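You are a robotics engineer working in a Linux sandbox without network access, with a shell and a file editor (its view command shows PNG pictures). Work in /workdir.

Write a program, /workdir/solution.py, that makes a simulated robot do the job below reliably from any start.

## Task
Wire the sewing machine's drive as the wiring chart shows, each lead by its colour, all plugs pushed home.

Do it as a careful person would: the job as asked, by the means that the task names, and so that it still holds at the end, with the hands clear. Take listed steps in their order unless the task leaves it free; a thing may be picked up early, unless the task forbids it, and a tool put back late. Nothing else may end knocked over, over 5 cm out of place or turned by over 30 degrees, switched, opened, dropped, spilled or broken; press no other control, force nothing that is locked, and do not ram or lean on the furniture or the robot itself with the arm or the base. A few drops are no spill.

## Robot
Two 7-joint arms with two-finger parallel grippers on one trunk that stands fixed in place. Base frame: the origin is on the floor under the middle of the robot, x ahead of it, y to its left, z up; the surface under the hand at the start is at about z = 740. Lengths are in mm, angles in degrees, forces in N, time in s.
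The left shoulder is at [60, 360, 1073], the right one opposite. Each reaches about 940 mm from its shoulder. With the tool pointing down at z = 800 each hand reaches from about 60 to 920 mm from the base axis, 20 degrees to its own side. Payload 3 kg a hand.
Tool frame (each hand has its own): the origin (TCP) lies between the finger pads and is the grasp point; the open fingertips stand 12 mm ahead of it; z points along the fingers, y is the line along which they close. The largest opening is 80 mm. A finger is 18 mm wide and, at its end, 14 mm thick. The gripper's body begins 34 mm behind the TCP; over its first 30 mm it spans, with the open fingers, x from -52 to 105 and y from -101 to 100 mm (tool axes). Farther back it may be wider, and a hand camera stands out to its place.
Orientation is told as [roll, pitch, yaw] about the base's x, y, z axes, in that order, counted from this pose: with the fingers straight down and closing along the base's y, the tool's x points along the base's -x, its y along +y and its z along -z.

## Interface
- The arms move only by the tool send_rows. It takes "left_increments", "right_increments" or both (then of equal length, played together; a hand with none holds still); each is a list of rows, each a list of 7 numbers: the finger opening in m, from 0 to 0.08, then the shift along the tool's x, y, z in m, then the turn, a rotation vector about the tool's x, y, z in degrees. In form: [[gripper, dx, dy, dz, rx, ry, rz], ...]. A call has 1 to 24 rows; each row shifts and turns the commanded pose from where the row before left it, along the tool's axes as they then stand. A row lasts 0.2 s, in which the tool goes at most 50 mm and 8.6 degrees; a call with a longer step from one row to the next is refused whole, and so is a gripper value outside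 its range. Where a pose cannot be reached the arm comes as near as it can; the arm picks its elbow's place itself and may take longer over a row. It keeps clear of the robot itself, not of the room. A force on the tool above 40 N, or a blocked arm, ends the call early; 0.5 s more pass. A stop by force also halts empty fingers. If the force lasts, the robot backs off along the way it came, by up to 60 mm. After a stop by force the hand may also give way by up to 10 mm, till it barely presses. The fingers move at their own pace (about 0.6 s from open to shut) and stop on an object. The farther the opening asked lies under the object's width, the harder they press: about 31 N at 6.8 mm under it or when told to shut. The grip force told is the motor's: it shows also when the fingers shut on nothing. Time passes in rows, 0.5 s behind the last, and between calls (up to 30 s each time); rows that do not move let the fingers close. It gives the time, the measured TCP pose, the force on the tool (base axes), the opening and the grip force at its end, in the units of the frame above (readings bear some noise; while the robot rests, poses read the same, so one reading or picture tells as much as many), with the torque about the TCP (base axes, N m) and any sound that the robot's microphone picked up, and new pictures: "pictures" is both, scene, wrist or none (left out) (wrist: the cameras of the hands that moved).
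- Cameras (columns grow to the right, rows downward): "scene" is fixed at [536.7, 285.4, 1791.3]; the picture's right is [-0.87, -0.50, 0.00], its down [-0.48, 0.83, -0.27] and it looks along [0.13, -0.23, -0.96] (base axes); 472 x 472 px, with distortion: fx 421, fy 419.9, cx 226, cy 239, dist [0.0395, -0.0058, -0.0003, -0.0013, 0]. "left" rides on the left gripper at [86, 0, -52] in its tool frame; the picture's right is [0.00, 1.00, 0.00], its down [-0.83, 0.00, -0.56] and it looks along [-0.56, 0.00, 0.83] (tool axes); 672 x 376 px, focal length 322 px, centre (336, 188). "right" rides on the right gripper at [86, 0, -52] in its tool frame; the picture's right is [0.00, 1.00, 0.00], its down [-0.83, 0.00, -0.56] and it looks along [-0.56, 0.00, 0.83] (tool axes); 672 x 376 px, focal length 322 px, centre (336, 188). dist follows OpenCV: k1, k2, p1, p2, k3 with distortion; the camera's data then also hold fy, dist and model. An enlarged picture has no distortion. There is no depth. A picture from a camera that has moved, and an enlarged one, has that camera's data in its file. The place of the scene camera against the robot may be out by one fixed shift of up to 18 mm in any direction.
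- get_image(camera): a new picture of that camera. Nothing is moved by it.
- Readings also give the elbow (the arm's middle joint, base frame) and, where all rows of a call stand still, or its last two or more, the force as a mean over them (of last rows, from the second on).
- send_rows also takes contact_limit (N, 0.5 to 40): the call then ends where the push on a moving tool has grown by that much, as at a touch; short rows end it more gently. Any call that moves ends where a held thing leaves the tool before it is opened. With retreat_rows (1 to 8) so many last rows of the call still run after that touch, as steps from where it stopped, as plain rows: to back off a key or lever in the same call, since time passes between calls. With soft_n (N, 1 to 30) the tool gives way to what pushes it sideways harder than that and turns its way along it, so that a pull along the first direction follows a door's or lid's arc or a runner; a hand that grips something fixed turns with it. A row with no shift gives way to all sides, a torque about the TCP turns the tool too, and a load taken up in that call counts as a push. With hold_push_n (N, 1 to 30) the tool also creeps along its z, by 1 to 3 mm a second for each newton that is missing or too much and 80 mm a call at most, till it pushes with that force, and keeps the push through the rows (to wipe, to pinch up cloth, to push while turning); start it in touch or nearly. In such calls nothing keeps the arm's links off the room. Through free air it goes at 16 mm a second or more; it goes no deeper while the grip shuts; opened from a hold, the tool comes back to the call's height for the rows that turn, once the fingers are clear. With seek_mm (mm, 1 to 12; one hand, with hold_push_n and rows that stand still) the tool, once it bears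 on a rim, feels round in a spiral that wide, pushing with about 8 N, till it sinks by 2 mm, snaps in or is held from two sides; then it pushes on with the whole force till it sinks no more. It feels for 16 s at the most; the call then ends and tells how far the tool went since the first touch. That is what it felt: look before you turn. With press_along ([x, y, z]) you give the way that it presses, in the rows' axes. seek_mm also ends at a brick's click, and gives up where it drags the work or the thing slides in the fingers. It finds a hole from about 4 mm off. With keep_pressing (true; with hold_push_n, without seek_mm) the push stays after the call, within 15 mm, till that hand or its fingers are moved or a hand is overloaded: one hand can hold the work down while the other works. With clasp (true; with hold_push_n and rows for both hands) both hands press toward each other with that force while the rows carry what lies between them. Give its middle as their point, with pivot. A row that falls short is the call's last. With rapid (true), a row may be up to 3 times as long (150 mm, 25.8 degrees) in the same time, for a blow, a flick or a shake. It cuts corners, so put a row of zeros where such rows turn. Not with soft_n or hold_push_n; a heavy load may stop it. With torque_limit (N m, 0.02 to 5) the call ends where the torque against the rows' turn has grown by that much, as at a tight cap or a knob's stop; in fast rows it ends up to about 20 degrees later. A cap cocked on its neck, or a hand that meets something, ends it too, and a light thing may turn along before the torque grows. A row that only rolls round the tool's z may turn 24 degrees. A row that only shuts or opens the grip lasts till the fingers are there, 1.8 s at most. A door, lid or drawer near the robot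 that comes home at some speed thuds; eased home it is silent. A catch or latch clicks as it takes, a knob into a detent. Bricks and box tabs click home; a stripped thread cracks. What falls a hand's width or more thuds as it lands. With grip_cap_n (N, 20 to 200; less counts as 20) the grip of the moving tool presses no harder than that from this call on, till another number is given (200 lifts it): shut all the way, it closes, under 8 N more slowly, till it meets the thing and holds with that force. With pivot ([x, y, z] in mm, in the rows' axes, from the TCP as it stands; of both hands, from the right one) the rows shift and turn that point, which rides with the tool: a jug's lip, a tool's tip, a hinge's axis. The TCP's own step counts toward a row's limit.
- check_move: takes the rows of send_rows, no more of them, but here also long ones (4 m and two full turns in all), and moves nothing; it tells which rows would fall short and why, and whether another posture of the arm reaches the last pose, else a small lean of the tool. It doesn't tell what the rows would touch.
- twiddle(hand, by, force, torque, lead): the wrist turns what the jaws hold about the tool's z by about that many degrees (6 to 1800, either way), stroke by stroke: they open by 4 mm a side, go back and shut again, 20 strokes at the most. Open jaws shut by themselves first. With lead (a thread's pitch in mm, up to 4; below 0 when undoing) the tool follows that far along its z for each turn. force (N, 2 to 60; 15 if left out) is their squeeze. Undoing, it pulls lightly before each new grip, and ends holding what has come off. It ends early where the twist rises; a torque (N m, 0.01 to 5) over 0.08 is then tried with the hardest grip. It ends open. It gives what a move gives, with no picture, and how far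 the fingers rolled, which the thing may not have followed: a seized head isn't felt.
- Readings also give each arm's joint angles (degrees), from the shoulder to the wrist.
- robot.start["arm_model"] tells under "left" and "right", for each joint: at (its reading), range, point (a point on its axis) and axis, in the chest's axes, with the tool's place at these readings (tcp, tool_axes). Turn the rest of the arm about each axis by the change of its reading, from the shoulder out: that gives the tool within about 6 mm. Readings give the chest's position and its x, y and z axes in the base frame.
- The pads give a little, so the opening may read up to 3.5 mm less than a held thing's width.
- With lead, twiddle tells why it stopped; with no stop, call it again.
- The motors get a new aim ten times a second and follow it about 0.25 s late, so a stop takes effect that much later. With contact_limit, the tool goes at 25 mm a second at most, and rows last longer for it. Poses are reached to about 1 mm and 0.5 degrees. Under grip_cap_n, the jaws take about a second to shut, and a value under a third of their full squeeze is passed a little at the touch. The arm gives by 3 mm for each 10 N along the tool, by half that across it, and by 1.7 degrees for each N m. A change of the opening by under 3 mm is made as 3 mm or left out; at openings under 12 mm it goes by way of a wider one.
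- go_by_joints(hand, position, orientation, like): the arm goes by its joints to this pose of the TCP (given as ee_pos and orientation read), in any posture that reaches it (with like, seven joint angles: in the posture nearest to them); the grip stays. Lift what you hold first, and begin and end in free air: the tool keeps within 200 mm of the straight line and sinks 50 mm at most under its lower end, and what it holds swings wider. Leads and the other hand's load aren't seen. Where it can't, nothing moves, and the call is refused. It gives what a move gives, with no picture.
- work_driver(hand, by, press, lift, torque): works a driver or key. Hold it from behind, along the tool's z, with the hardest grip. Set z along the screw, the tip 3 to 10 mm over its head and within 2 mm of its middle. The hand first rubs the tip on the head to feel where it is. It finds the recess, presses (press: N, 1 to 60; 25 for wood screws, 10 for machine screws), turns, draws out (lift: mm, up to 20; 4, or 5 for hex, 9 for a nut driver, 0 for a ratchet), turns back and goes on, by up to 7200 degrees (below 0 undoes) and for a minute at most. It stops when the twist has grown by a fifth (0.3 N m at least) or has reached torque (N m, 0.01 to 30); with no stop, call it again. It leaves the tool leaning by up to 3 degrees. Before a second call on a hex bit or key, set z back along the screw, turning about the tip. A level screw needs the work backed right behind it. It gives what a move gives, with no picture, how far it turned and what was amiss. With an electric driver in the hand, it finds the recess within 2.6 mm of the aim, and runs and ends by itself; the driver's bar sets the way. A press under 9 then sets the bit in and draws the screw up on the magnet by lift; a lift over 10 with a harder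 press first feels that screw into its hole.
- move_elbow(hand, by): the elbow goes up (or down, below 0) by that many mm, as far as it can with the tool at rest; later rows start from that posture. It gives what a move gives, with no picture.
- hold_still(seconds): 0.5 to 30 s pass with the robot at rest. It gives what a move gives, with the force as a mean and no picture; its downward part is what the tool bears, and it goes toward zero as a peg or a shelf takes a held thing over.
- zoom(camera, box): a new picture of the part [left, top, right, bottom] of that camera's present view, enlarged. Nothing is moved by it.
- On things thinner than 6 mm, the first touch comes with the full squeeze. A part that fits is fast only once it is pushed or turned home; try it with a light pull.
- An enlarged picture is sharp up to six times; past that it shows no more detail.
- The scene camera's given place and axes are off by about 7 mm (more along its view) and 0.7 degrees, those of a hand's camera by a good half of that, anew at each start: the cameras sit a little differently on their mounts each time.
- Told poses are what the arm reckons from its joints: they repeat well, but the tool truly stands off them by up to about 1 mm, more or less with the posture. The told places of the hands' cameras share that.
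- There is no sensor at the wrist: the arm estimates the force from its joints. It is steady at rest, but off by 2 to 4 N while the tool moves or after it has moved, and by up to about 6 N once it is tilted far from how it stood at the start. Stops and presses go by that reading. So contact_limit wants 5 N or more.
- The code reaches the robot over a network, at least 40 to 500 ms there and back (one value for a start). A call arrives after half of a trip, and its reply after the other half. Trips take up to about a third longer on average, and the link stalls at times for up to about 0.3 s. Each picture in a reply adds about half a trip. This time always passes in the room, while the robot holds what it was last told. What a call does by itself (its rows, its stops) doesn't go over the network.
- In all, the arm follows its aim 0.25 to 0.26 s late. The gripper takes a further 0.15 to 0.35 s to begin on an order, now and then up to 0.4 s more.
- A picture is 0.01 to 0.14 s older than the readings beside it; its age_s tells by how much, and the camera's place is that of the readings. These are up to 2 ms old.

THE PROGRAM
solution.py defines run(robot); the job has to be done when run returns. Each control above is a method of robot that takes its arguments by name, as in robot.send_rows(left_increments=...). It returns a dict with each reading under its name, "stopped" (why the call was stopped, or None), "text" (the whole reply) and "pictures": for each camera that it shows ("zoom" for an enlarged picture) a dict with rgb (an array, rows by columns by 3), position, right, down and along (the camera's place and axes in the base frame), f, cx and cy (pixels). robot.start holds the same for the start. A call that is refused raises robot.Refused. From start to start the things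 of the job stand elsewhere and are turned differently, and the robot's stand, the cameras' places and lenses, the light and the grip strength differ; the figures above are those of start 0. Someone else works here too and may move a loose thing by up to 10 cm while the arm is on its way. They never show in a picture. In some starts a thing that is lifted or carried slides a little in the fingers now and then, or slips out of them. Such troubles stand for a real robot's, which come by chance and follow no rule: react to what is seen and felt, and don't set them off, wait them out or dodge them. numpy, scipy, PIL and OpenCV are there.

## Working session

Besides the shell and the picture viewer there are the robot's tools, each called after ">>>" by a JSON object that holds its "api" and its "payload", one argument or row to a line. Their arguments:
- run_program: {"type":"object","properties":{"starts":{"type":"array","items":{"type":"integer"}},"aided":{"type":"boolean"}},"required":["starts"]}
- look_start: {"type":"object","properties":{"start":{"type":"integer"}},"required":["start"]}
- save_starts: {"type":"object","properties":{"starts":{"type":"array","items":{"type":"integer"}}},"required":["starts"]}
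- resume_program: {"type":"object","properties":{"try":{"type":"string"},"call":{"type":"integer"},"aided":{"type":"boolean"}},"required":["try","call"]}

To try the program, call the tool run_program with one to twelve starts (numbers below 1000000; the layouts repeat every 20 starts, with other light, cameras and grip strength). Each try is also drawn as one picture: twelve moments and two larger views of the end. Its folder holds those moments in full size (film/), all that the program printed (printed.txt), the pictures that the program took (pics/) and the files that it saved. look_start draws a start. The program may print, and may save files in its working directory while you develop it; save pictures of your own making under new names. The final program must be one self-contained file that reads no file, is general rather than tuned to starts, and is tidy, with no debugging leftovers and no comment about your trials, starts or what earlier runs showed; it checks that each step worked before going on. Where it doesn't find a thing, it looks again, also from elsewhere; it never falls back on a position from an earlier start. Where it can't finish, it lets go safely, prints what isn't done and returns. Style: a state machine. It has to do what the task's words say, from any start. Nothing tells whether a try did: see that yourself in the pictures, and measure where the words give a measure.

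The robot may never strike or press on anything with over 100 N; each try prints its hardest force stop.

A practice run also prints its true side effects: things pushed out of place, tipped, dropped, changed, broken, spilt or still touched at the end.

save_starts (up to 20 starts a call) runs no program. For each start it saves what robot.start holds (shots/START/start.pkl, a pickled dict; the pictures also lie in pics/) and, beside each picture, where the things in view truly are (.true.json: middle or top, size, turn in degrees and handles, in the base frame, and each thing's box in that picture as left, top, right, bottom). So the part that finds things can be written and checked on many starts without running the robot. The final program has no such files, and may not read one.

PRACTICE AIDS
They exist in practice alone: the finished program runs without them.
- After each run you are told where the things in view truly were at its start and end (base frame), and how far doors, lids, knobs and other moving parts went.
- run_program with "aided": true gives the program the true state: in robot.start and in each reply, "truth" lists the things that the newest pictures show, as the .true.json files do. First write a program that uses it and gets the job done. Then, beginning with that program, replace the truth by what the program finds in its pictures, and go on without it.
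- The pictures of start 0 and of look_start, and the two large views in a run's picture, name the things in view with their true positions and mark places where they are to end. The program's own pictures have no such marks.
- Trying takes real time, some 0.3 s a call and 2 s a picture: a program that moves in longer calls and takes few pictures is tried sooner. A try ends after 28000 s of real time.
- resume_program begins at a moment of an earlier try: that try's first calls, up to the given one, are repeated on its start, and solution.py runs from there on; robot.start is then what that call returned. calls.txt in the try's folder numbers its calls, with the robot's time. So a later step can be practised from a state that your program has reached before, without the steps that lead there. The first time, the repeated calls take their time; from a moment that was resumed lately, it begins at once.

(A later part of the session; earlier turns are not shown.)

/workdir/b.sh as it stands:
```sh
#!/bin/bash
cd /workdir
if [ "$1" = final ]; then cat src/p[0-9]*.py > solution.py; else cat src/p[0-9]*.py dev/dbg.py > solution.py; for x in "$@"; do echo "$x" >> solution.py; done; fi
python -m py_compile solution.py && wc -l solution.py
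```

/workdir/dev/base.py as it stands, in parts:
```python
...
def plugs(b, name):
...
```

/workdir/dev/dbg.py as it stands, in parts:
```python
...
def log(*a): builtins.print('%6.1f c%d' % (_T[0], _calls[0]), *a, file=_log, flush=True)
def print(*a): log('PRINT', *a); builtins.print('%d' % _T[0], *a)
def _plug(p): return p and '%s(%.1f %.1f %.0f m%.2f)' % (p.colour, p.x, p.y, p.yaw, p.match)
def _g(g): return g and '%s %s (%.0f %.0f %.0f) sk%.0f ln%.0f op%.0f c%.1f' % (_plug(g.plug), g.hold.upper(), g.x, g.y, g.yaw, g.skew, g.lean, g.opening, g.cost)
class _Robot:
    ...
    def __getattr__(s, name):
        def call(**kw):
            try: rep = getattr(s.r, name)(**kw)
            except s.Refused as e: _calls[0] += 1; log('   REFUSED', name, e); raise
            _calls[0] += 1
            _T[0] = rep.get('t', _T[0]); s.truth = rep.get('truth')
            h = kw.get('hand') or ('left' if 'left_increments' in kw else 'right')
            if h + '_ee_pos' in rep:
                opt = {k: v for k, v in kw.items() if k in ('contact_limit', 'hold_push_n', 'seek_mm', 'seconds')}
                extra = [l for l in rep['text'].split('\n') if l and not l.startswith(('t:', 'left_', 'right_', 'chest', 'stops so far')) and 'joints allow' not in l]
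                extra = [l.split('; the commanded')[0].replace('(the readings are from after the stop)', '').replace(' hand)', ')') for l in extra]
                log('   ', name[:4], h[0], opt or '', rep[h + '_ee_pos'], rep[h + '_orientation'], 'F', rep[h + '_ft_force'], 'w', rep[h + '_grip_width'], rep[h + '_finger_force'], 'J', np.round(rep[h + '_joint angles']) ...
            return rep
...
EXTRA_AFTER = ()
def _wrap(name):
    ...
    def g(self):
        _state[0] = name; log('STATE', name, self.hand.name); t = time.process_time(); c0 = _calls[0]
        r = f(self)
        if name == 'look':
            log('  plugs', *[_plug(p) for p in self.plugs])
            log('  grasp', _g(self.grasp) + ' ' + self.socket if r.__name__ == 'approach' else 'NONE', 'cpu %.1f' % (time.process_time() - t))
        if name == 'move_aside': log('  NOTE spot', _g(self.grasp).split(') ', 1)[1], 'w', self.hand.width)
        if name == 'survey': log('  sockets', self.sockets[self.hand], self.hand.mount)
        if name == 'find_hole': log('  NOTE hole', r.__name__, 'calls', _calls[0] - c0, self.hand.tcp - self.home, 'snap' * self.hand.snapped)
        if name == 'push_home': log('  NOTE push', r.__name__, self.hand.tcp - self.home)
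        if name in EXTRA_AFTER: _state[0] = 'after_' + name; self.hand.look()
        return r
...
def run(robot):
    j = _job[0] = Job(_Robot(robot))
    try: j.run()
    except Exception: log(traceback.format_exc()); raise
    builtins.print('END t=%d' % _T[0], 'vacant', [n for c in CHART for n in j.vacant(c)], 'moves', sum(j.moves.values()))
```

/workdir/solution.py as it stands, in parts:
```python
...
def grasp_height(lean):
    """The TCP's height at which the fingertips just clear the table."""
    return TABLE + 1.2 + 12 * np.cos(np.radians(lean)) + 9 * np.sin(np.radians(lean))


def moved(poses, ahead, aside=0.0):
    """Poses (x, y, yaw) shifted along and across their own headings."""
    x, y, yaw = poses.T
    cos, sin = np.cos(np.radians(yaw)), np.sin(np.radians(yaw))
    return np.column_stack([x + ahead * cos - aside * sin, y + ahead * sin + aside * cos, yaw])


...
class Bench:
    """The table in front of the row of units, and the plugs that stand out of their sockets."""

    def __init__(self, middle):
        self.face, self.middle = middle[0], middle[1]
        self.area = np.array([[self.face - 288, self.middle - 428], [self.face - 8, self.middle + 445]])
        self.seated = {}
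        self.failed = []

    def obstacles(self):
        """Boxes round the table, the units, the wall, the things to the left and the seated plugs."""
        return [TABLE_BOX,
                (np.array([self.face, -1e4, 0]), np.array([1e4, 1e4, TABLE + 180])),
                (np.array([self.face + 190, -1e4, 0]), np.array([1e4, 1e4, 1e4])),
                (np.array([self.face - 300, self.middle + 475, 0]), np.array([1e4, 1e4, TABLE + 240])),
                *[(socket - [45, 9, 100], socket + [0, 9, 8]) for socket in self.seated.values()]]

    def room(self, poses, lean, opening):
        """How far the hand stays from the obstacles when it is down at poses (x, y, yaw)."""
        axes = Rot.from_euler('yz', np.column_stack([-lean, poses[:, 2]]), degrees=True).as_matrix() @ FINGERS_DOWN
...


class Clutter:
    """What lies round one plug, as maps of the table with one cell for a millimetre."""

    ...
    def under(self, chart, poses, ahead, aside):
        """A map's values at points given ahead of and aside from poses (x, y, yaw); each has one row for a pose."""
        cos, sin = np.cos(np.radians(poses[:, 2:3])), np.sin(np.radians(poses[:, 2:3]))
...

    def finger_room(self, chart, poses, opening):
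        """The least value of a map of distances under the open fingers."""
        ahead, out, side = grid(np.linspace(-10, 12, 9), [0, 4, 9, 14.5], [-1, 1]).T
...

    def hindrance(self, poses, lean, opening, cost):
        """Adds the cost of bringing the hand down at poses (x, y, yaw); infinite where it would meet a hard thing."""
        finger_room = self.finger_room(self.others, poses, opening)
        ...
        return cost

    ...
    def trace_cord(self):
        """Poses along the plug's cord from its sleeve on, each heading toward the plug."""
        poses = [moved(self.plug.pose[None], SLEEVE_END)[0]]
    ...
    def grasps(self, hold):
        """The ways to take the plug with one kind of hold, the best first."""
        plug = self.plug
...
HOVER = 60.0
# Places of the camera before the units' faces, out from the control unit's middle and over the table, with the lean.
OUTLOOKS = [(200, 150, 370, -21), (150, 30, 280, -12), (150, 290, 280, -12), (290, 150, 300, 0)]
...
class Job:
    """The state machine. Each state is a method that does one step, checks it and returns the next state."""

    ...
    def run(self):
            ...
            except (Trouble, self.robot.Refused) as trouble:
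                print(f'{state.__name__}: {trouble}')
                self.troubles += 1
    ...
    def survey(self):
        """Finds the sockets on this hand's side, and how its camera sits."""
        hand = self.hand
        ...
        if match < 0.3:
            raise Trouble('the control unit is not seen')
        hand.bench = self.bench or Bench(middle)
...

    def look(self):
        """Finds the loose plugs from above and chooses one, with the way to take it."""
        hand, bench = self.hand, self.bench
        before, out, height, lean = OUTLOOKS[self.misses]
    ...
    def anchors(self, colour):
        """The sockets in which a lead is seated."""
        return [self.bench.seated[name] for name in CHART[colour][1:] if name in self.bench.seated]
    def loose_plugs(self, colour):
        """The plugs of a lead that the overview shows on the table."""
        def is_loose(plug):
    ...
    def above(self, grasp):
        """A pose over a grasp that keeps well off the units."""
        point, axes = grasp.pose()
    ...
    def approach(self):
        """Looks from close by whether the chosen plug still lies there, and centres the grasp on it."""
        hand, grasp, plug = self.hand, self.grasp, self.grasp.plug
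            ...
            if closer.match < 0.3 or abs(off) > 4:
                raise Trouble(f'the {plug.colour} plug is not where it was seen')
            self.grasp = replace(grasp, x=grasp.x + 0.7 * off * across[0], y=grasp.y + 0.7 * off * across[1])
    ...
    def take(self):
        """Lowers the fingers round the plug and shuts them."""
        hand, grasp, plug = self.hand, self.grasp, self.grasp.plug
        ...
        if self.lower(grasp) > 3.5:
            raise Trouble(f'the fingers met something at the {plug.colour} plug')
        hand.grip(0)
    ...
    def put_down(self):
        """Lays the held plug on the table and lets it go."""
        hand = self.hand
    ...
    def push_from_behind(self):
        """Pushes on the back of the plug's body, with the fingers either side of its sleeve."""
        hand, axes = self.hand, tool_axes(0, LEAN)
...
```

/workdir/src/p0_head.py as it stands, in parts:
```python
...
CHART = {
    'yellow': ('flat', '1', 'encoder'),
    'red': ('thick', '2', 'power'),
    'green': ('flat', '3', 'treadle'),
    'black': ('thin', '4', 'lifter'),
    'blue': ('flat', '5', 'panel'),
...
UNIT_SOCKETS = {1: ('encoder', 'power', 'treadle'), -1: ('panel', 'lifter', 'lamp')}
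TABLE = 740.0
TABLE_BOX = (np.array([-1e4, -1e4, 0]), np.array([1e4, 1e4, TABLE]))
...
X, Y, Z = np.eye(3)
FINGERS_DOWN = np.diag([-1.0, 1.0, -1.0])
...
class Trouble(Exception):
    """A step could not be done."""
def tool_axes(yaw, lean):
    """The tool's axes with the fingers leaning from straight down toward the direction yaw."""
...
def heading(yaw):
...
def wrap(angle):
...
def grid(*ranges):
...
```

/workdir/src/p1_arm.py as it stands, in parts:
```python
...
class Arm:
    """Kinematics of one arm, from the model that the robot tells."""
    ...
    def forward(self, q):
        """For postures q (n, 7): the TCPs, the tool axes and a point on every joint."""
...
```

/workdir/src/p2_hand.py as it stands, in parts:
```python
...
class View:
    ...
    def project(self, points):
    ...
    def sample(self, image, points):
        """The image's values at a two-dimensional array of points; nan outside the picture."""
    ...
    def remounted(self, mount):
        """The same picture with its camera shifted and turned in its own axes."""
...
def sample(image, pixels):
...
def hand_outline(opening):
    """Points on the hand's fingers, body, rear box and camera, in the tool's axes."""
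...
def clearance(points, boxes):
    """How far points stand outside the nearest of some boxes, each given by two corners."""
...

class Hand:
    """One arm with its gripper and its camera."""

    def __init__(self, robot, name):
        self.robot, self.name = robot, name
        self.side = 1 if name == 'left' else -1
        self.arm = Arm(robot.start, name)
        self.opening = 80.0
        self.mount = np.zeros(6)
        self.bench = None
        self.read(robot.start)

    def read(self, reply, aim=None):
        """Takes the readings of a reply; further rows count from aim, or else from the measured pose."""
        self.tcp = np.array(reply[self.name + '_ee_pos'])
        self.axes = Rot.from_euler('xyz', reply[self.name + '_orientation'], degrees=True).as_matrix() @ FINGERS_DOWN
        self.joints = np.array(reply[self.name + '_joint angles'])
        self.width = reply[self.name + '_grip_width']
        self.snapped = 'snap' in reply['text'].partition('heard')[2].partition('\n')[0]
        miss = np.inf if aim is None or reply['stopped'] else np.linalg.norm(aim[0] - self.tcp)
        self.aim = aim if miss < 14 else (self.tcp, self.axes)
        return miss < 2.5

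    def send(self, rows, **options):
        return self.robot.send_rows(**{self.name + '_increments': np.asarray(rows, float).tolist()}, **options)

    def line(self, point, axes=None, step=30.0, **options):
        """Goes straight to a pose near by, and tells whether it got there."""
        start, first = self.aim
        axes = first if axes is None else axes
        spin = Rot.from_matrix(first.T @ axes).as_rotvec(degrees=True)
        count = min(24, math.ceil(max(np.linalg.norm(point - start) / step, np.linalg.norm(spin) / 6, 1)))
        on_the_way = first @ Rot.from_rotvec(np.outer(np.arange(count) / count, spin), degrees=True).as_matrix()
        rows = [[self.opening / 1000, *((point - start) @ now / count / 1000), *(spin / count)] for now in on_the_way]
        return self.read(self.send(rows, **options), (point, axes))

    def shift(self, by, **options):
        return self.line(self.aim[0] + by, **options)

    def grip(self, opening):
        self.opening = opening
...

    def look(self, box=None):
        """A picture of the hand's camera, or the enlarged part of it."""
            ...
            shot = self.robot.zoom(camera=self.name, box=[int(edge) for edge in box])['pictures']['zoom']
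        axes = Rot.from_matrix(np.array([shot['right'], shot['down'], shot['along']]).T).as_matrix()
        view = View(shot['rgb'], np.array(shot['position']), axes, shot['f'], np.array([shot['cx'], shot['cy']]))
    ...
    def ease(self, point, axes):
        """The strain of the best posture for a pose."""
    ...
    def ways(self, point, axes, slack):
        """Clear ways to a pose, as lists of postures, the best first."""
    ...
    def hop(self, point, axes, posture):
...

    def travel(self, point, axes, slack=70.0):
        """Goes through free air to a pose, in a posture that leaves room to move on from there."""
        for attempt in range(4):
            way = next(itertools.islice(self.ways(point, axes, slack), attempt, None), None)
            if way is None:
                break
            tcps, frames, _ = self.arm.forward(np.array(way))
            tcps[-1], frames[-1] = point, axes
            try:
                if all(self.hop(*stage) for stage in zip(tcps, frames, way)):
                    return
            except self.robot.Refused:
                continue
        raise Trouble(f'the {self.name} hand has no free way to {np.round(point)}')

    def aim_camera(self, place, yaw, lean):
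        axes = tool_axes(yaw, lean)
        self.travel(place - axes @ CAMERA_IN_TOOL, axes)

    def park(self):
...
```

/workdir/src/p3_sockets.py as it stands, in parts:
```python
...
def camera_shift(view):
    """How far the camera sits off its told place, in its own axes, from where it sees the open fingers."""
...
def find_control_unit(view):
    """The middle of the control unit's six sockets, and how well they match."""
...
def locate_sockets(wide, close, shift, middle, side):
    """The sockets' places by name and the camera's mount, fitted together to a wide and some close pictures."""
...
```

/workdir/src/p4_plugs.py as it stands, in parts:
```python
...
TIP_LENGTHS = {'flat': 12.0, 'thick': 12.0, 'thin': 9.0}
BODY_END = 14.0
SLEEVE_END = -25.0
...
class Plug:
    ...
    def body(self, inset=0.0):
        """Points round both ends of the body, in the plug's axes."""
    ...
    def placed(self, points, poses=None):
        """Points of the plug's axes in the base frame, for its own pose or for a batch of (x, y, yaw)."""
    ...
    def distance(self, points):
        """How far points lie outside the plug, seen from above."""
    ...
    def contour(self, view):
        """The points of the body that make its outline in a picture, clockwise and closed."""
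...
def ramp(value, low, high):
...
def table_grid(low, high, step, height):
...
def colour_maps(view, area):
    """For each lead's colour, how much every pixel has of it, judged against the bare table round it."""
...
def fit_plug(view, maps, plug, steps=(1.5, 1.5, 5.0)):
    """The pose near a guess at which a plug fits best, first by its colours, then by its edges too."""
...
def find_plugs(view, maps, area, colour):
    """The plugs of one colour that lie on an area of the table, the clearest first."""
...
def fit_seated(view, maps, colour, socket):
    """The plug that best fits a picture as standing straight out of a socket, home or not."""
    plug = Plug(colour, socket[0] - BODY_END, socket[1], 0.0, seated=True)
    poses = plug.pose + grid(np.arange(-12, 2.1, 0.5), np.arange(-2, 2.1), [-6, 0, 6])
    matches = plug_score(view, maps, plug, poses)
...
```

```bash
cd /workdir; cp -r src v/src013; python - <<'EOF'
import re
s=open('src/p2_hand.py').read()
a=s.index('class Hand:'); b=s.index('    def look(self, box=None):')
s=s[:a]+'''class Hand:
    """One arm with its gripper and its camera."""

    def __init__(self, robot, name):
        self.robot, self.name = robot, name
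        self.side = 1 if name == 'left' else -1
        self.arm = Arm(robot.start, name)
        self.opening = 80.0
        self.mount = np.zeros(6)
        self.bench = None
        self.heard = set()
        self.read(robot.start)

    def read(self, reply, aim=None):
        """Takes the readings of a reply and tells whether the hand got to its aim, from which further rows count."""
        self.tcp = np.array(reply[self.name + '_ee_pos'])
        self.axes = Rot.from_euler('xyz', reply[self.name + '_orientation'], degrees=True).as_matrix() @ FINGERS_DOWN
        self.joints = np.array(reply[self.name + '_joint angles'])
        self.width = reply[self.name + '_grip_width']
        self.stopped = reply['stopped'] or ''
        self.heard |= set(reply['text'].partition('heard:')[2].partition('\\n')[0].replace(',', ' ').split())
        miss = np.inf if aim is None or self.stopped else np.linalg.norm(aim[0] - self.tcp)
        self.aim = aim if miss < 14 else (self.tcp, self.axes)
        return miss < 2.5

    def rows(self, point, axes, step):
        """The arguments for a straight move from the present aim."""
        start, first = self.aim
        spin = Rot.from_matrix(first.T @ axes).as_rotvec(degrees=True)
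        count = min(24, math.ceil(max(np.linalg.norm(point - start) / step, np.linalg.norm(spin) / 6, 1)))
        on_the_way = first @ Rot.from_rotvec(np.outer(np.arange(count) / count, spin), degrees=True).as_matrix()
        rows = [[self.opening / 1000, *((point - start) @ now / count / 1000), *(spin / count)] for now in on_the_way]
        return {self.name + '_increments': np.array(rows).tolist()}

    def line(self, point, axes=None, step=30.0, **options):
        """Goes straight to a pose near by, and tells whether it got there."""
        start, first = self.aim
        axes = first if axes is None else axes
        arrived = self.read(self.robot.send_rows(**self.rows(point, axes, step), **options), (point, axes))
        if "on the row's line" in self.stopped and np.allclose(axes, first):
            way = (point - start) / np.linalg.norm(point - start)
            self.aim = start + way * (way @ (self.tcp - start)), axes
        return arrived

    def shift(self, by, **options):
        return self.line(self.aim[0] + by, **options)

    def grip(self, opening):
        self.opening = opening
        self.shift(np.zeros(3))

    def feel(self, point, axes=None):
        """Goes slowly to a pose where nothing should be in the way, and no cord should hold the hand back."""
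        axes = self.aim[1] if axes is None else axes
        if 'fall short' in self.robot.check_move(**self.rows(point, axes, 20))['text']:
            self.travel(point, axes, slack=35)
        elif not self.line(point, axes, 20, contact_limit=10) and not self.line(point, axes, 3, contact_limit=7):
            raise Trouble(f'the {self.name} hand is held up at {np.round(self.tcp)}')

    def push(self, force, speed=0.6):
        """Goes toward the units until the push has grown by a force, and eases off there."""
        self.line(np.r_[self.aim[0][0] + 24 * speed, self.tcp[1:]], step=speed, contact_limit=force)

    def seek(self, force):
        """Feels round for a hole in the units' faces and presses into it."""
        still = {self.name + '_increments': [[self.opening / 1000, 0, 0, 0, 0, 0, 0]] * 6}
        self.read(self.robot.send_rows(**still, hold_push_n=force, press_along=(X @ self.aim[1]).tolist(), seek_mm=4))
        if not self.stopped:
            self.push(2, speed=0.4)

'''+s[b:]
a=s.index('    def look(self, box=None):'); b=s.index('        axes = Rot.from_matrix(np.array([shot')
s=s[:a]+'''    def look(self):
        shot = self.robot.get_image(camera=self.name)['pictures'][self.name]
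'''+s[b:]
a=s.index('    def travel(self'); b=s.index('    def aim_camera')
s=s[:a]+'''    def travel(self, point, axes, slack=70.0):
        """Goes through free air to a pose, in a posture that leaves room to move on from there."""
        for attempt in range(4):
            way = next(itertools.islice(self.ways(point, axes, slack), attempt, None), None)
            if way is None:
                break
            tcps, frames, _ = self.arm.forward(np.array(way))
            tcps[-1], frames[-1] = point, axes
            try:
                if all(self.hop(*stage) for stage in zip(tcps, frames, way)):
                    return
            except self.robot.Refused:
                continue
            if self.stopped:
                break
        raise Trouble(f'the {self.name} hand has no free way to {np.round(point)}')

'''+s[b:]
open('src/p2_hand.py','w').write(s)
s=open('src/p4_plugs.py').read()
s=s.replace('np.arange(-12, 2.1, 0.5)','np.arange(-12, 4.1, 0.5)')
open('src/p4_plugs.py','w').write(s)
EOF
cat > src/p5_plan.py <<'EOF'
LEAN = 30.0
HOLD_BACK = 9.0
CORD_REACH = 400.0
# Plugs nearer to the units than the first figure are drawn out to the second, where the hand has room for them.
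TOO_NEAR, FAR_ENOUGH = 70.0, 88.0


def grasp_height(lean):
    """The TCP's height at which the fingertips just clear the table."""
    return TABLE + 0.5 + 12 * np.cos(np.radians(lean)) + 9 * np.sin(np.radians(lean))


def moved(poses, ahead, aside=0.0):
    """Poses (x, y, yaw) shifted along and across their own headings."""
    x, y, yaw = poses.T
    cos, sin = np.cos(np.radians(yaw)), np.sin(np.radians(yaw))
    return np.column_stack([x + ahead * cos - aside * sin, y + ahead * sin + aside * cos, yaw])


@dataclass
class Grasp:
    """A way to take a plug. A hold from 'behind' suits its socket; one on its 'body' or 'cord' serves to move it.

    The fingers come down askew to the plug by skew, and run_in short of their place, if a neighbour lies there.
    """
    plug: Plug
    hold: str
    x: float
    y: float
    yaw: float
    lean: float
    opening: float
    skew: float
    run_in: float
    cost: float

    def pose(self, back=0.0):
        return np.array([self.x, self.y, grasp_height(self.lean)]) - back * heading(self.yaw), tool_axes(self.yaw, self.lean)


class Bench:
    """The table in front of the row of units, and the plugs that stand out of their sockets."""

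    def __init__(self, middle):
        self.face, self.middle = middle[0], middle[1]
        self.area = np.array([[self.face - 288, self.middle - 428], [self.face - 8, self.middle + 445]])
        self.seated = {}
        self.failed = []

    def obstacles(self):
        """Boxes round the table, the units, the wall, the things to the left and the seated plugs."""
        return [TABLE_BOX,
                (np.array([self.face, -1e4, 0]), np.array([1e4, 1e4, TABLE + 180])),
                (np.array([self.face + 190, -1e4, 0]), np.array([1e4, 1e4, 1e4])),
                (np.array([self.face - 300, self.middle + 475, 0]), np.array([1e4, 1e4, TABLE + 240])),
                *[(socket - [45, 9, 100], socket + [0, 9, 8]) for socket in self.seated.values()]]

    def room(self, poses, lean, opening):
        """How far the hand stays from the obstacles when it is down at poses (x, y, yaw)."""
        axes = Rot.from_euler('yz', np.column_stack([-lean, poses[:, 2]]), degrees=True).as_matrix() @ FINGERS_DOWN
        outlines = hand_outline(0) + opening[:, None, None] * (hand_outline(1) - hand_outline(0))
        points = np.column_stack([poses[:, :2], grasp_height(lean)])[:, None] + outlines @ axes.transpose(0, 2, 1)
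        return clearance(points.astype(np.float32), self.obstacles()[1:]).min(1)


class Clutter:
    """What lies round one plug, as maps of the table with one cell for a millimetre."""

    def __init__(self, bench, view, maps, plugs, plug):
        self.bench, self.plug, self.corner = bench, plug, plug.middle[:2] - 300
        self.neighbours = [other for other in plugs if other is not plug]
        self.cells = table_grid(self.corner, self.corner + 600, 1.0, TABLE + 3)
        self.own, self.others = self.distances([plug]), self.distances(self.neighbours)
        self.own_colour = np.nan_to_num(view.sample(maps[plug.colour], self.cells))
        lying = np.nan_to_num(view.sample(np.max([maps[colour] for colour in CHART], 0), self.cells))
        hidden = np.zeros(view.rgb.shape[:2], np.float32)
        for each in plugs:
            cv2.fillPoly(hidden, [np.round(view.project(each.placed(each.contour(view)))).astype(np.int32)], 1)
        hidden = np.nan_to_num(view.sample(cv2.dilate(hidden, np.ones((7, 7))), self.cells))
        self.cords = (ramp(lying, 0.5, 0.9) * (1 - hidden) * (np.minimum(self.own, self.others) > 3)).astype(np.float32)

    def distances(self, plugs):
        return np.min([np.full(self.cells.shape[:2], 100, np.float32)] + [plug.distance(self.cells) for plug in plugs], 0)

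    def under(self, chart, poses, ahead, aside):
        """A map's values at points given ahead of and aside from poses (x, y, yaw); each has one row for a pose."""
        cos, sin = np.cos(np.radians(poses[:, 2:3])), np.sin(np.radians(poses[:, 2:3]))
        cells = np.dstack([poses[:, 1:2] + ahead * sin + aside * cos, poses[:, 0:1] + ahead * cos - aside * sin])
        return np.nan_to_num(sample(chart, cells - self.corner[::-1]))

    def finger_room(self, chart, poses, opening):
        """The least value of a map of distances under the open fingers."""
        ahead, out, side = grid(np.linspace(-10, 12, 9), [0, 4, 9, 14.5], [-1, 1]).T
        return self.under(chart, poses, ahead, side * (opening[:, None] / 2 + out)).min(1)

    def hindrance(self, poses, lean, opening, cost):
        """Adds the cost of bringing the hand down at poses (x, y, yaw); infinite where it would meet a hard thing."""
        finger_room = self.finger_room(self.others, poses, opening)
        ahead, out, side = grid(np.linspace(-10, 12, 7), np.linspace(0, 0.5, 5), [-1, 1]).T
        between = self.under(self.others, poses, ahead, side * opening[:, None] * out).min(1)
        ahead, out, side = grid(np.linspace(-6, 8, 6), np.linspace(0, 1, 11), [-1, 1]).T
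        cords = self.under(self.cords, poses, ahead, side * (6 + out * (opening[:, None] / 2 + 10))).mean(1)
        ahead, aside = grid(np.linspace(-125, -97, 6), np.linspace(-23, 23, 9)).T
        camera_room = np.where(lean > 26, self.under(self.others, poses, ahead, aside).min(1), 100)
        cost = cost + 25 * cords + 3 * ramp(finger_room, 4, 0.5) ** 2 + 1.5 * ramp(camera_room, 8, 1)
        cost[(finger_room < 0.7) | (between < 0.5) | (camera_room < 1)] = np.inf
        for grasp in self.bench.failed:
            near = np.hypot(poses[:, 0] - grasp.x, poses[:, 1] - grasp.y) < 10
            cost += 4 * (near & (np.abs(wrap(poses[:, 2] - grasp.yaw)) < 20))
        return self.cramped(poses, lean, opening, cost)

    def cramped(self, poses, lean, opening, cost):
        """Adds the cost of coming close to the units or to seated plugs."""
        left = cost < np.inf
        if left.any():
            room = self.bench.room(poses[left], lean[left], opening[left])
            cost[left] += np.where(room > 3, 2 * ramp(room, 10, 3), np.inf)
        return cost

    def ranked(self, hold, held, options, cost, own):
        """The grasps at held poses with options (ahead, aside, skew, lean, opening, run_in), the best first."""
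        ahead, aside, skew, lean, opening, run_in = options.T
        poses = moved(held + np.outer(skew, Z), ahead, aside)
        own_room = self.finger_room(own, poses, opening)
        cost = np.where(own_room > 0.7, cost + 3 * ramp(own_room, 4, 0.5) ** 2 + opening / 60 + np.abs(aside) / 8, np.inf)
        cost = self.hindrance(moved(poses, -run_in), lean, opening, cost)
        cost[run_in > 0] = self.cramped(*(each[run_in > 0] for each in (poses, lean, opening, cost)))
        return [Grasp(self.plug, hold, *poses[index], lean[index], opening[index], skew[index], run_in[index], cost[index])
                for index in np.argsort(cost)[:200] if cost[index] < np.inf]

    def trace_cord(self):
        """Poses along the plug's cord from its sleeve on, each heading toward the plug."""
        poses = [moved(self.plug.pose[None], SLEEVE_END)[0]]
        bends = np.arange(-40, 41, 5)
        while len(poses) < 20:
            tries = poses[-1] + np.outer(bends, Z)
            scores = self.under(self.own_colour, tries, -np.arange(2.0, 17), np.zeros(15)).mean(1) - np.abs(bends) / 300
            if scores.max() < 0.2:
                break
            poses.append(moved(tries[[np.argmax(scores)]], -8.0)[0])
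        return np.array(poses)

    def grasps(self, hold):
        """The ways to take the plug with one kind of hold, the best first."""
        plug = self.plug
        if hold == 'behind':
            leans, snug = [LEAN] if plug.colour == 'blue' else [LEAN, 26], plug.width + np.array([6, 8, 12])
            options = np.vstack([
                grid([-HOLD_BACK], np.arange(-3, 3.1, 0.5), [-7.5, 0, 7.5], leans, snug, [0, 22, 34]),
                grid([-HOLD_BACK], np.arange(-8, 9, 2), np.arange(-45, 46, 7.5), leans, plug.width + np.arange(10, 35, 4), [0])])
            cost = np.abs(options[:, 2]) / 18 + (LEAN - options[:, 3]) / 2 + options[:, 5] / 9
            return self.ranked(hold, plug.pose, options, cost, self.own)
        if hold == 'body':
            options = grid([-8, -4, 0], [-4, 0, 4], np.arange(-180, 180, 7.5), [10, LEAN], np.arange(24, 67, 6), [0])
            cost = 2 + (wrap(2 * options[:, 2]) / 70) ** 2 + np.abs(options[:, 0] + 2) / 8 + (np.abs(options[:, 2]) > 90)
            return self.ranked(hold, plug.pose, options, cost, self.own)
        cord = self.trace_cord()
        drawn = np.ones(self.own.shape, np.uint8)
        cv2.polylines(drawn, [np.round(cord[:, 1::-1] - self.corner[::-1]).astype(np.int32)], False, 0)
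        off_cord = cv2.distanceTransform(drawn, cv2.DIST_L2, 3) - 2.5
        self.cords = self.cords * (off_cord > 2)
        skews = np.arange(-180, 180, 15)
        options = grid(range(len(cord)), [-3], [0], skews[np.abs(wrap(2 * skews)) < 121], [10, LEAN], [18, 26, 36, 48], [0])
        cost = 10 + options[:, 0] / 4 + (wrap(2 * options[:, 3]) / 70) ** 2
        return self.ranked(hold, cord[options[:, 0].astype(int)], options[:, 1:], cost, np.minimum(self.own, off_cord))

    def spots(self, grasp, squared, anchors):
        """Where the hand may lay the held plug down so that it can be taken from behind, the best first.

        If the plug is squared, the fingers have turned it into line as they shut.
        """
        plug, bench = self.plug, self.bench
        xs = bench.face - np.arange(FAR_ENOUGH, 215, 9)
        laid = grid(xs, plug.y + np.arange(-120, 121, 15), plug.yaw + np.arange(-105, 106, 15))
        shift, swing = laid[:, :2] - plug.middle[:2], laid[:, 2] - plug.yaw
        sprung = laid - np.outer(swing / 2, Z)
        reserved = [replace(other, x=bench.face - FAR_ENOUGH) for other in self.neighbours if bench.face - other.x < TOO_NEAR]
        ahead, aside = grid(np.linspace(-30, 26, 15), [-8, 0, 8]).T
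        taken = np.minimum(self.others, self.distances(reserved))
        plug_room = np.minimum(*(self.under(taken, poses, ahead, aside).min(1) for poses in (laid, sprung)))
        cost = 8 * self.under(self.cords * (self.own > 25), laid, ahead, aside).mean(1) + 6 * ramp(plug_room, 22, 8)
        cost += np.hypot(*shift.T) / 60 + np.abs(shift @ heading(plug.yaw)[:2]) / 50 + np.abs(swing) / 45
        cost += 4 * ramp(np.hypot(*shift.T), 25, 12) + ramp(np.abs(wrap(sprung[:, 2])), 90, 130) * 3
        for other in self.neighbours:
            if other.colour == plug.colour and np.linalg.norm(other.middle - plug.middle) < 90:
                across = heading(plug.yaw + 90)[:2]
                cost += 6 * ((laid[:, :2] - other.middle[:2]) @ across * ((plug.middle - other.middle)[:2] @ across) < 0)
        held_yaw = plug.yaw + squared * wrap(2 * grasp.skew) / 2
        offset = grasp.pose()[0] - plug.middle
        hands = moved(laid, offset @ heading(held_yaw), offset @ heading(held_yaw + 90)) + (grasp.yaw - held_yaw) * Z
        inside = np.all((hands[:, :2] > bench.area[0] + [15, 60]) & (hands[:, :2] < bench.area[1] - [0, 100]), 1)
        for anchor in anchors:
            inside &= np.hypot(*(laid[:, :2] - anchor[:2]).T) < CORD_REACH
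        cost[(plug_room < 3) | ~inside] = np.inf
        each = np.ones(len(laid))
        cost = self.hindrance(hands, grasp.lean * each, grasp.opening * each, cost)
        cost = np.min([self.hindrance(moved(sprung + skew * Z, -HOLD_BACK), LEAN * each, (plug.width + 10) * each, cost + abs(skew) / 40)
                       for skew in (-35, 0, 35)], 0)
        return [replace(grasp, x=hands[index, 0], y=hands[index, 1], yaw=hands[index, 2], run_in=0, cost=cost[index])
                for index in np.argsort(cost)[:40] if cost[index] < np.inf]


EOF
cat > src/p6_job.py <<'EOF'
HOVER = 60.0
# Places of the camera before the units' faces, out from the control unit's middle and over the table, with the lean.
OUTLOOKS = [(185, 150, 370, -21), (130, 30, 280, -16), (130, 290, 280, -16), (290, 150, 300, 0)]
COLOURS = {name: colour for colour, (_, *names) in CHART.items() for name in names}


class Job:
    """The state machine. Each state is a method that does one step, checks it and returns the next state."""

    def __init__(self, robot):
        self.robot = robot
        self.hand, self.other = Hand(robot, 'right'), Hand(robot, 'left')
        self.bench = None
        self.sockets = {}
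        self.checked, self.stuck = set(), set()
        self.troubles = self.misses = 0
        self.tries = Counter()
        self.overview = self.maps = self.plugs = None
        self.clutter = self.grasp = self.socket = self.touch = None

    def run(self):
        state = self.survey
        while state is not None:
            try:
                state = state()
            except (Trouble, self.robot.Refused) as trouble:
                print(f'{state.__name__}: {trouble}')
                self.troubles += 1
                state = self.recover if self.troubles < 20 else None

    def vacant(self, colour):
        """The sockets that a lead has still to go into."""
        return [name for name in CHART[colour][1:] if not self.bench or name not in self.bench.seated]

    def leads(self, hand):
        return [colour for colour, (_, _, unit) in CHART.items() if unit in UNIT_SOCKETS[hand.side]]

    def to_wire(self, hand):
        return [colour for colour in self.leads(hand) if self.vacant(colour) and self.tries[colour] < 12 and hand not in self.stuck]

    def change_hands(self):
        """Gives the turn to the other hand if it has work, so that both sides are wired from the units outward."""
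        hands = [self.other, self.hand]
        busy = [hand for hand in hands if self.to_wire(hand)] or [hand for hand in hands[::-1] if hand not in self.checked]
        if not busy or busy[0] is self.other:
            self.hand.park()
            self.hand, self.other = hands
        self.misses = 0
        if not busy:
            return None
        if self.hand not in self.sockets:
            return self.survey
        return self.look if self.to_wire(self.hand) else self.check

    def survey(self):
        """Finds the sockets on this hand's side, and how its camera sits."""
        hand = self.hand
        hand.aim_camera(np.array([330.0, 60.0 * hand.side, TABLE + 200]), 0, 25)
        wide = hand.look()
        shift, _ = camera_shift(wide)
        middle, match = find_control_unit(wide.remounted(np.r_[shift, 0, 0, 0]))
        if match < 0.3:
            raise Trouble('the control unit is not seen')
        hand.bench = self.bench or Bench(middle)
        close = []
        for aside in (60, 210, 340):
            hand.aim_camera(middle + [-170, aside * hand.side, 55], 0, 30)
            close.append(hand.look())
        self.sockets[hand], hand.mount = locate_sockets(wide, close, shift, middle, hand.side)
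        if self.bench is None:
            self.bench = hand.bench = Bench(np.mean([self.sockets[hand][number] for number in '123456'], 0))
        return self.look

    def look_down(self, outlook):
        before, out, height, lean = outlook
        self.hand.aim_camera(np.array([self.bench.face - before, self.bench.middle + out * self.hand.side, TABLE + height]), 0, lean)
        self.overview = self.hand.look()
        self.maps = colour_maps(self.overview, self.bench.area)

    def look(self):
        """Finds the loose plugs from above and chooses one, with the way to take it."""
        if 'pop' in self.hand.heard:
            return self.check
        if not self.to_wire(self.hand):
            return self.change_hands
        self.look_down(OUTLOOKS[self.misses])
        self.plugs = [plug for colour in filter(self.vacant, CHART) for plug in self.loose_plugs(colour)]
        best = None
        for rank, plug, socket in sorted(self.tasks(), key=lambda task: task[0]):
            if best is None or rank < best[0]:
                best = min(filter(None, [best, self.plan(rank, plug, socket)]), key=lambda plan: plan[0], default=None)
        if best is None:
            self.misses += 1
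            if self.misses < len(OUTLOOKS):
                return self.look
            self.stuck.add(self.hand)
            return self.change_hands
        _, self.clutter, self.grasp, self.socket = best
        self.misses = 0
        return self.change_hands if self.socket and self.other not in self.sockets else self.approach

    def anchors(self, colour):
        """The sockets in which a lead is seated."""
        return [self.bench.seated[name] for name in CHART[colour][1:] if name in self.bench.seated]

    def loose_plugs(self, colour):
        """The plugs of a lead that the overview shows on the table."""
        def is_loose(plug):
            pixel = self.overview.project(plug.middle)
            apart = all(np.linalg.norm(self.overview.project(socket - 20 * X) - pixel) > 18 for socket in self.anchors(colour))
            return apart and plug.placed(20 * X[None])[0, 0] < self.bench.face and plug.match > (0.35 if self.misses else 0.45)

        return list(filter(is_loose, find_plugs(self.overview, self.maps, self.bench.area, colour)))[:len(self.vacant(colour))]

    def tasks(self):
        """The plugs to deal with, each with its rank and its socket, or with None if it is only to be moved.

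        Plugs close to the units are drawn out first. Then the leads follow from the units outward, so that no seated
        plug overhangs a loose one, and each plug goes to the socket that leaves its cord uncrossed.
        """
        face, sockets = self.bench.face, self.sockets[self.hand]
        pairs = [[plug for plug in self.plugs if plug.colour == colour] for colour in self.to_wire(self.hand)]
        pairs = sorted(filter(None, pairs), key=lambda pair: (len(self.vacant(pair[0].colour)), -max(plug.x for plug in pair)))
        for order, pair in enumerate(pairs):
            names = sorted(self.vacant(pair[0].colour), key=lambda name: sockets[name][1])
            ahead = sum(heading(plug.yaw) for plug in pair)
            for plug, name in zip(sorted(pair, key=lambda plug: np.cross(ahead, plug.middle)[2]), names):
                yield 10 + 8 * order + 2 * (name in UNIT_SOCKETS[self.hand.side]), plug, name
                if face - plug.x < TOO_NEAR and len(names) == 2 and self.tries[plug.colour] < 5:
                    place = replace(plug, x=face - FAR_ENOUGH)
                    in_the_way = [other for other in self.plugs if other is not plug and other.distance(place.placed(place.body())).min() < 16]
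                    yield 0, min(in_the_way + [plug], key=lambda other: other.x), None

    def plan(self, rank, plug, socket):
        """The best way to take a plug that the arm can reach; it keeps its socket only if it is held from behind."""
        clutter, best = Clutter(self.bench, self.overview, self.maps, self.plugs, plug), None
        for hold in ('behind', 'body', 'cord'):
            grasp = next((grasp for grasp in clutter.grasps(hold)[::8] if self.hand.ease(*grasp.pose()) < 6), None)
            if grasp is not None:
                cost = rank + grasp.cost + (3 if socket and hold != 'behind' else 0)
                if best is None or cost < best[0]:
                    best = cost, clutter, grasp, socket if hold == 'behind' else None
                if grasp.cost < 5:
                    break
        return best

    def above(self, grasp):
        """A pose over a grasp that keeps well off the units."""
        point, axes = grasp.pose(grasp.run_in)
        room = self.bench.face - (point + hand_outline(grasp.opening) @ axes.T)[:, 0].max()
        return point + HOVER * Z - max(0, 20 - room) * X, axes

    def approach(self):
        """Looks from close by whether the chosen plug still lies there, and centres the grasp on it."""
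        hand, grasp, plug = self.hand, self.grasp, self.grasp.plug
        self.bench.failed.append(grasp)
        self.checked, self.stuck = set(), set()
        self.tries[plug.colour] += 1
        point, axes = self.above(grasp)
        hand.travel(point + 50 * Z, axes)
        hand.opening = grasp.opening
        hand.line(point, axes, step=12)
        if grasp.hold != 'cord':
            view = hand.look()
            closer = fit_plug(view, colour_maps(view, plug.middle[:2] + [[-90], [90]]), plug)
            across = heading(grasp.yaw + 90)
            off = (closer.middle - plug.middle) @ across
            if closer.match < 0.3 or abs(off) > 4:
                raise Trouble(f'the {plug.colour} plug is not where it was seen')
            self.grasp = replace(grasp, x=grasp.x + 0.7 * off * across[0], y=grasp.y + 0.7 * off * across[1])
        return self.take

    def lower(self, point):
        """Comes straight down to a point as far as it can, and tells how far above it the hand stopped."""
        if self.hand.tcp[2] > point[2] + 48:
            self.hand.feel(point + 45 * Z)
        self.hand.line(point, step=3, contact_limit=8)
        return np.linalg.norm(self.hand.tcp - point)

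    def take(self):
        """Lowers the fingers round the plug and shuts them."""
        hand, grasp, plug = self.hand, self.grasp, self.grasp.plug
        short = self.lower(grasp.pose(grasp.run_in)[0])
        if grasp.run_in and short < 6:
            hand.line(grasp.pose()[0] + max(0.5, short) * Z, step=3, contact_limit=8)
            short = self.lower(grasp.pose()[0])
        if short > 4.5:
            raise Trouble(f'the fingers met something at the {plug.colour} plug')
        hand.grip(0)
        if hand.width < 1.0:
            raise Trouble(f'the fingers missed the {plug.colour} plug')
        return self.carry if self.socket and self.held_squarely() else self.move_aside

    def held_squarely(self):
        return abs(self.hand.width - self.grasp.plug.width + 0.9) < 1.4

    def move_aside(self):
        """Takes the plug, just above the table, to where the hand has room to take it from behind."""
        hand, grasp, plug = self.hand, self.grasp, self.grasp.plug
        spots = self.clutter.spots(grasp, hand.width < plug.width + 2, self.anchors(plug.colour))
        spots.append(replace(grasp, x=max(grasp.x - 40, self.bench.face - 200)))
        self.grasp = next((spot for spot in spots if hand.ease(*spot.pose()) < 6), grasp)
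        point, axes = self.grasp.pose()
        lift = 10 if np.linalg.norm(point - hand.tcp) < 60 else 22
        hand.feel(hand.aim[0] + lift * Z)
        hand.feel(point + lift * Z, axes)
        return self.put_down

    def put_down(self):
        """Lays the held plug on the table and lets it go."""
        self.lower(self.grasp.pose()[0] + 0.5 * Z)
        self.hand.grip(min(80, self.hand.width + 9))
        return self.rise

    def rise(self):
        """Takes the empty hand up slowly, so that a cord that has caught on it is felt."""
        hand = self.hand
        hand.feel(hand.aim[0] + [-3, 0, 40])
        hand.feel(np.r_[min(hand.tcp[0], self.bench.face - 120), hand.tcp[1], TABLE + 240])
        done = self.socket and not self.vacant(COLOURS[self.socket])
        self.socket = None
        return self.change_hands if done and 'pop' not in hand.heard else self.look

    def before_socket(self):
        """Where the TCP stands with the held plug's tip 12 mm in front of its socket."""
        plug = self.grasp.plug
        back = HOLD_BACK + BODY_END + TIP_LENGTHS[plug.kind] + 12
        return self.sockets[self.hand][self.socket] + [-back, 0, self.touch[2] - plug.middle[2]]

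    def carry(self):
        """Brings the plug in front of its socket, turning it well away from the units."""
        hand, face = self.hand, self.bench.face
        self.touch = hand.tcp
        before, axes = self.before_socket() + 8 * Z, tool_axes(0, self.grasp.lean)
        hand.feel(hand.aim[0] + [-3, 0, 40])
        hand.feel(np.r_[min(hand.tcp[0], face - 140), hand.tcp[1], before[2] + 25])
        hand.feel(before + [-35, 0, 25], axes)
        hand.travel(*hand.aim, slack=35)
        hand.feel(before + [-3, 0, 14])
        hand.feel(before)
        if not self.held_squarely():
            raise Trouble(f'the {self.grasp.plug.colour} plug has slipped')
        return self.touch_face

    def touch_face(self):
        """Touches the unit just above the socket, which tells how far the tip stands out of the fingers."""
        hand, before = self.hand, self.before_socket()
        hand.push(5, speed=1.0)
        touched, self.touch = bool(hand.stopped), np.r_[hand.tcp[0], before[1:]]
        if not touched or self.bench.face - hand.tcp[0] < TIP_LENGTHS[self.grasp.plug.kind] + 15:
            return self.take_back
        hand.shift(-3 * X)
        hand.line(self.touch - 3 * X, step=4)
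        return self.enter

    def depth(self):
        return self.hand.tcp[0] - self.touch[0]

    def enter(self):
        """Brings the tip into the socket, feeling round for it if it bears on the rim."""
        hand = self.hand
        hand.heard.discard('snap')
        hand.push(8, speed=0.8)
        if self.depth() < 1.8:
            hand.seek(14)
        return self.push_home if self.depth() > 1.8 else self.take_back

    def push_home(self):
        """Pushes ever harder until the plug snaps home."""
        for force in (16, 22, 27, 32):
            if 'snap' not in self.hand.heard:
                self.hand.push(force)
        return self.let_go

    def let_go(self):
        hand = self.hand
        hand.grip(self.grasp.plug.width + 6)
        self.bench.seated[self.socket] = self.sockets[hand][self.socket]
        self.bench.failed.clear()
        return self.rise if 'snap' in hand.heard else self.push_from_behind

    def take_back(self):
        """Draws a plug that will not go in away from its socket, to lay it down where it lay."""
        hand = self.hand
        point, axes = self.grasp.pose()
        hand.shift(-15 * X, step=4)
        hand.feel(hand.aim[0] + [-30, 0, 30])
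        hand.feel(np.r_[min(point[0], self.bench.face - 140), point[1], hand.aim[0][2]], axes)
        hand.feel(*self.above(replace(self.grasp, run_in=0)))
        self.socket = None
        return self.put_down

    def push_from_behind(self):
        """Pushes on the back of the plug's body, with the fingers either side of its sleeve."""
        hand, axes = self.hand, tool_axes(0, LEAN)
        home = self.sockets[hand][self.socket] + [-2 * BODY_END - 13.8, 0, 5]
        hand.feel(home - 11 * X, axes)
        hand.grip(8.5)
        for force in (5, 22, 32):
            if 'snap' not in hand.heard:
                hand.push(force)
        hand.grip(20)
        hand.heard.add('pop')
        return self.rise

    def check(self):
        """Looks whether the plugs on this hand's side sit home, from several places if it is in doubt."""
        hand, seated = self.hand, self.bench.seated
        hand.heard.discard('pop')
        gaps = {name: np.inf for name in seated if COLOURS[name] in self.leads(hand)}
        for outlook in OUTLOOKS[:3]:
            if any(gap > 2.5 for gap in gaps.values()):
                self.look_down(outlook)
                for name in gaps:
                    plug = fit_seated(self.overview, self.maps, COLOURS[name], self.sockets[hand][name])
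                    if plug.match > 0.25:
                        gaps[name] = min(gaps[name], self.sockets[hand][name][0] - BODY_END - plug.x)
        self.gaps = gaps
        for name, gap in gaps.items():
            if gap == np.inf:
                del seated[name]
            elif gap > 2.5 and self.tries[name] < 2:
                self.tries[name] += 1
                self.socket = name
                return self.reach_behind
        self.checked.add(hand)
        return self.look

    def reach_behind(self):
        """Comes down behind a plug that stands proud, with the fingers either side of its cord."""
        hand = self.hand
        hand.travel(self.sockets[hand][self.socket] + [-56, 0, 60], tool_axes(0, LEAN))
        hand.grip(24)
        hand.heard.discard('snap')
        return self.push_from_behind

    def recover(self):
        """Lays down whatever is held, and rises clear."""
        hand = self.hand
        if hand not in self.sockets:
            return self.survey
        self.socket = None
        if hand.opening < 5 and hand.width > 1:
            hand.line(np.r_[min(hand.tcp[0], self.bench.face - 110), hand.aim[0][1:]], step=5, contact_limit=8)
            hand.line(np.r_[hand.aim[0][:2], TABLE + 17], step=5, contact_limit=8)
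        if hand.opening < 12:
            hand.grip(min(80, hand.width + 9))
        return self.rise if hand.tcp[2] < TABLE + 230 else self.look


def run(robot):
    Job(robot).run()


EOF
python - <<'EOF'
s=open('/workdir/dev/dbg.py').read()
s=s.replace("sk%.0f ln%.0f op%.0f c%.1f' % (_plug(g.plug), g.hold.upper(), g.x, g.y, g.yaw, g.skew, g.lean, g.opening, g.cost)","sk%.0f ln%.0f op%.0f%s c%.1f' % (_plug(g.plug), g.hold.upper(), g.x, g.y, g.yaw, g.skew, g.lean, g.opening, ' RUN%d' % g.run_in if g.run_in else '', g.cost)")
s=s.replace("            if h + '_ee_pos' in rep:","            if name == 'check_move' and 'short' in rep['text']: log('    SHORT', rep['text'][:200])\n            if h + '_ee_pos' in rep:")
s=s.replace("extra = [l.split('; the commanded')[0]","extra = [l.replace('the force on the tool changed by as much as was asked', 'touch').split('; the commanded')[0]")
s=s.replace("log('  plugs', *[_plug(p) for p in self.plugs])","log('  plugs', *[_plug(p) for p in self.plugs or []])")
s=s.replace("_g(self.grasp) + ' ' + self.socket if r.__name__ == 'approach' else 'NONE'","_g(self.grasp) + ' %s' % self.socket if r.__name__ == 'approach' else '-> ' + r.__name__")
a=s.index("        if name == 'find_hole'"); b=s.index("        if name in EXTRA_AFTER")
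s=s[:a]+'''        if name == 'take': log('  NOTE took w %.1f dz %.1f' % (self.hand.width, self.hand.tcp[2] - self.grasp.pose()[0][2]), r.__name__)
        if name == 'touch_face': log('  NOTE face hold %.1f' % (self.sockets[self.hand][self.socket][0] - self.touch[0] - TIP_LENGTHS[self.grasp.plug.kind] - BODY_END), r.__name__)
        if name in ('enter', 'push_home'): log('  NOTE', name, 'n%d' % (_calls[0] - c0), self.hand.tcp - self.touch, 'snap' * ('snap' in self.hand.heard))
        if name == 'push_from_behind': log('  NOTE behind', self.hand.tcp - self.sockets[self.hand][self.socket], 'snap' * ('snap' in self.hand.heard))
        if name == 'check': log('  NOTE gaps', {k: round(float(v), 1) for k, v in self.gaps.items()})
'''+s[b:]
import re
s=re.sub(r"for _s in \('.*'\)\.split\(\)","for _s in ('change_hands survey look approach take move_aside put_down rise carry touch_face enter push_home let_go take_back push_from_behind reach_behind check recover finish topple unhook regrip').split()",s)
s=s.replace("'moves', sum(j.moves.values())","'tries', sum(j.tries.values()), 'troubles', j.troubles")
open('/workdir/dev/dbg.py','w').write(s)
EOF
cat > dev/s.py <<'EOF'
import re,sys,glob
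for run in sorted(f for p in sys.argv[1].split(',') for f in glob.glob('/workdir/runs/'+p)):
    print('==',run.split('/')[-1]); line=''; sock=None; F=Y=0
    for l in open(run+'/log.txt'):
        l=re.sub(r' +',' ',l.strip()); t=l.split(' ')[0].split('.')[0]; c=l.split(' ')[1] if ' ' in l else ''
        if ' sockets {' in l and not F:
            m=re.search(r"'3': array\(\[ ?([-\d.]+) ?, +([-\d.]+)",l); F,Y=float(m[1]),float(m[2])-19.5; print('F %.0f Y %.0f'%(F,Y))
        m=re.search(r' grasp (\w+)\((\S+) (\S+) (\S+) m(\S+)\) (\w+) \([^)]*\) (.*) cpu',l)
        if m:
            if line: print(line)
            line='%s %s %s d%.0f y%.0f %s° %s %s'%(t,c,m[1],F-float(m[2]),float(m[3])-Y,m[4],m[6].replace('BEHIND',''),m[7].replace('ln30 ','').replace('sk0 ',''))
        elif 'NOTE spot' in l:
            m=re.search(r'\((\S+) (\S+) (\S+)\).* c(\S+)',l); line+=' |to d%.0f y%.0f %s° c%s'%(F-float(m[1]),float(m[2])-Y,m[3],m[4])
        elif 'NOTE' in l:
            x=l.split('NOTE ')[1]
            x=re.sub(r'took w (\S+) dz (\S+) \w+',lambda m:'w'+m[1]+(' dz'+m[2] if abs(float(m[2]))>1 else ''),x).replace('face hold ','h').replace(' enter','').replace('push_home','P').replace('enter','E')
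            x=re.sub(r'\[ ?(\S+) +(\S+) +(\S+?) ?\]',lambda m:m[1]+('(%s,%s)'%(m[2],m[3]) if max(abs(float(m[2])),abs(float(m[3])))>1.2 else ''),x)
            if not x.startswith('P n0'): line+=' |'+x
        elif 'PRINT' in l: line+=' !!'+c+' '+l.split('PRINT ')[1]
        elif 'SHORT' in l: line+=' SHORT'
        elif 'REFUSED' in l or 'Error' in l: line+=' !!'+l[:150]
        else:
            for k in re.findall(r'limit at \d+|pop|thud|left the tool|blocked',l): line+=' <'+c+' '+k+'>'
    print(line)
EOF
./b.sh
```

```text
1251 solution.py
```

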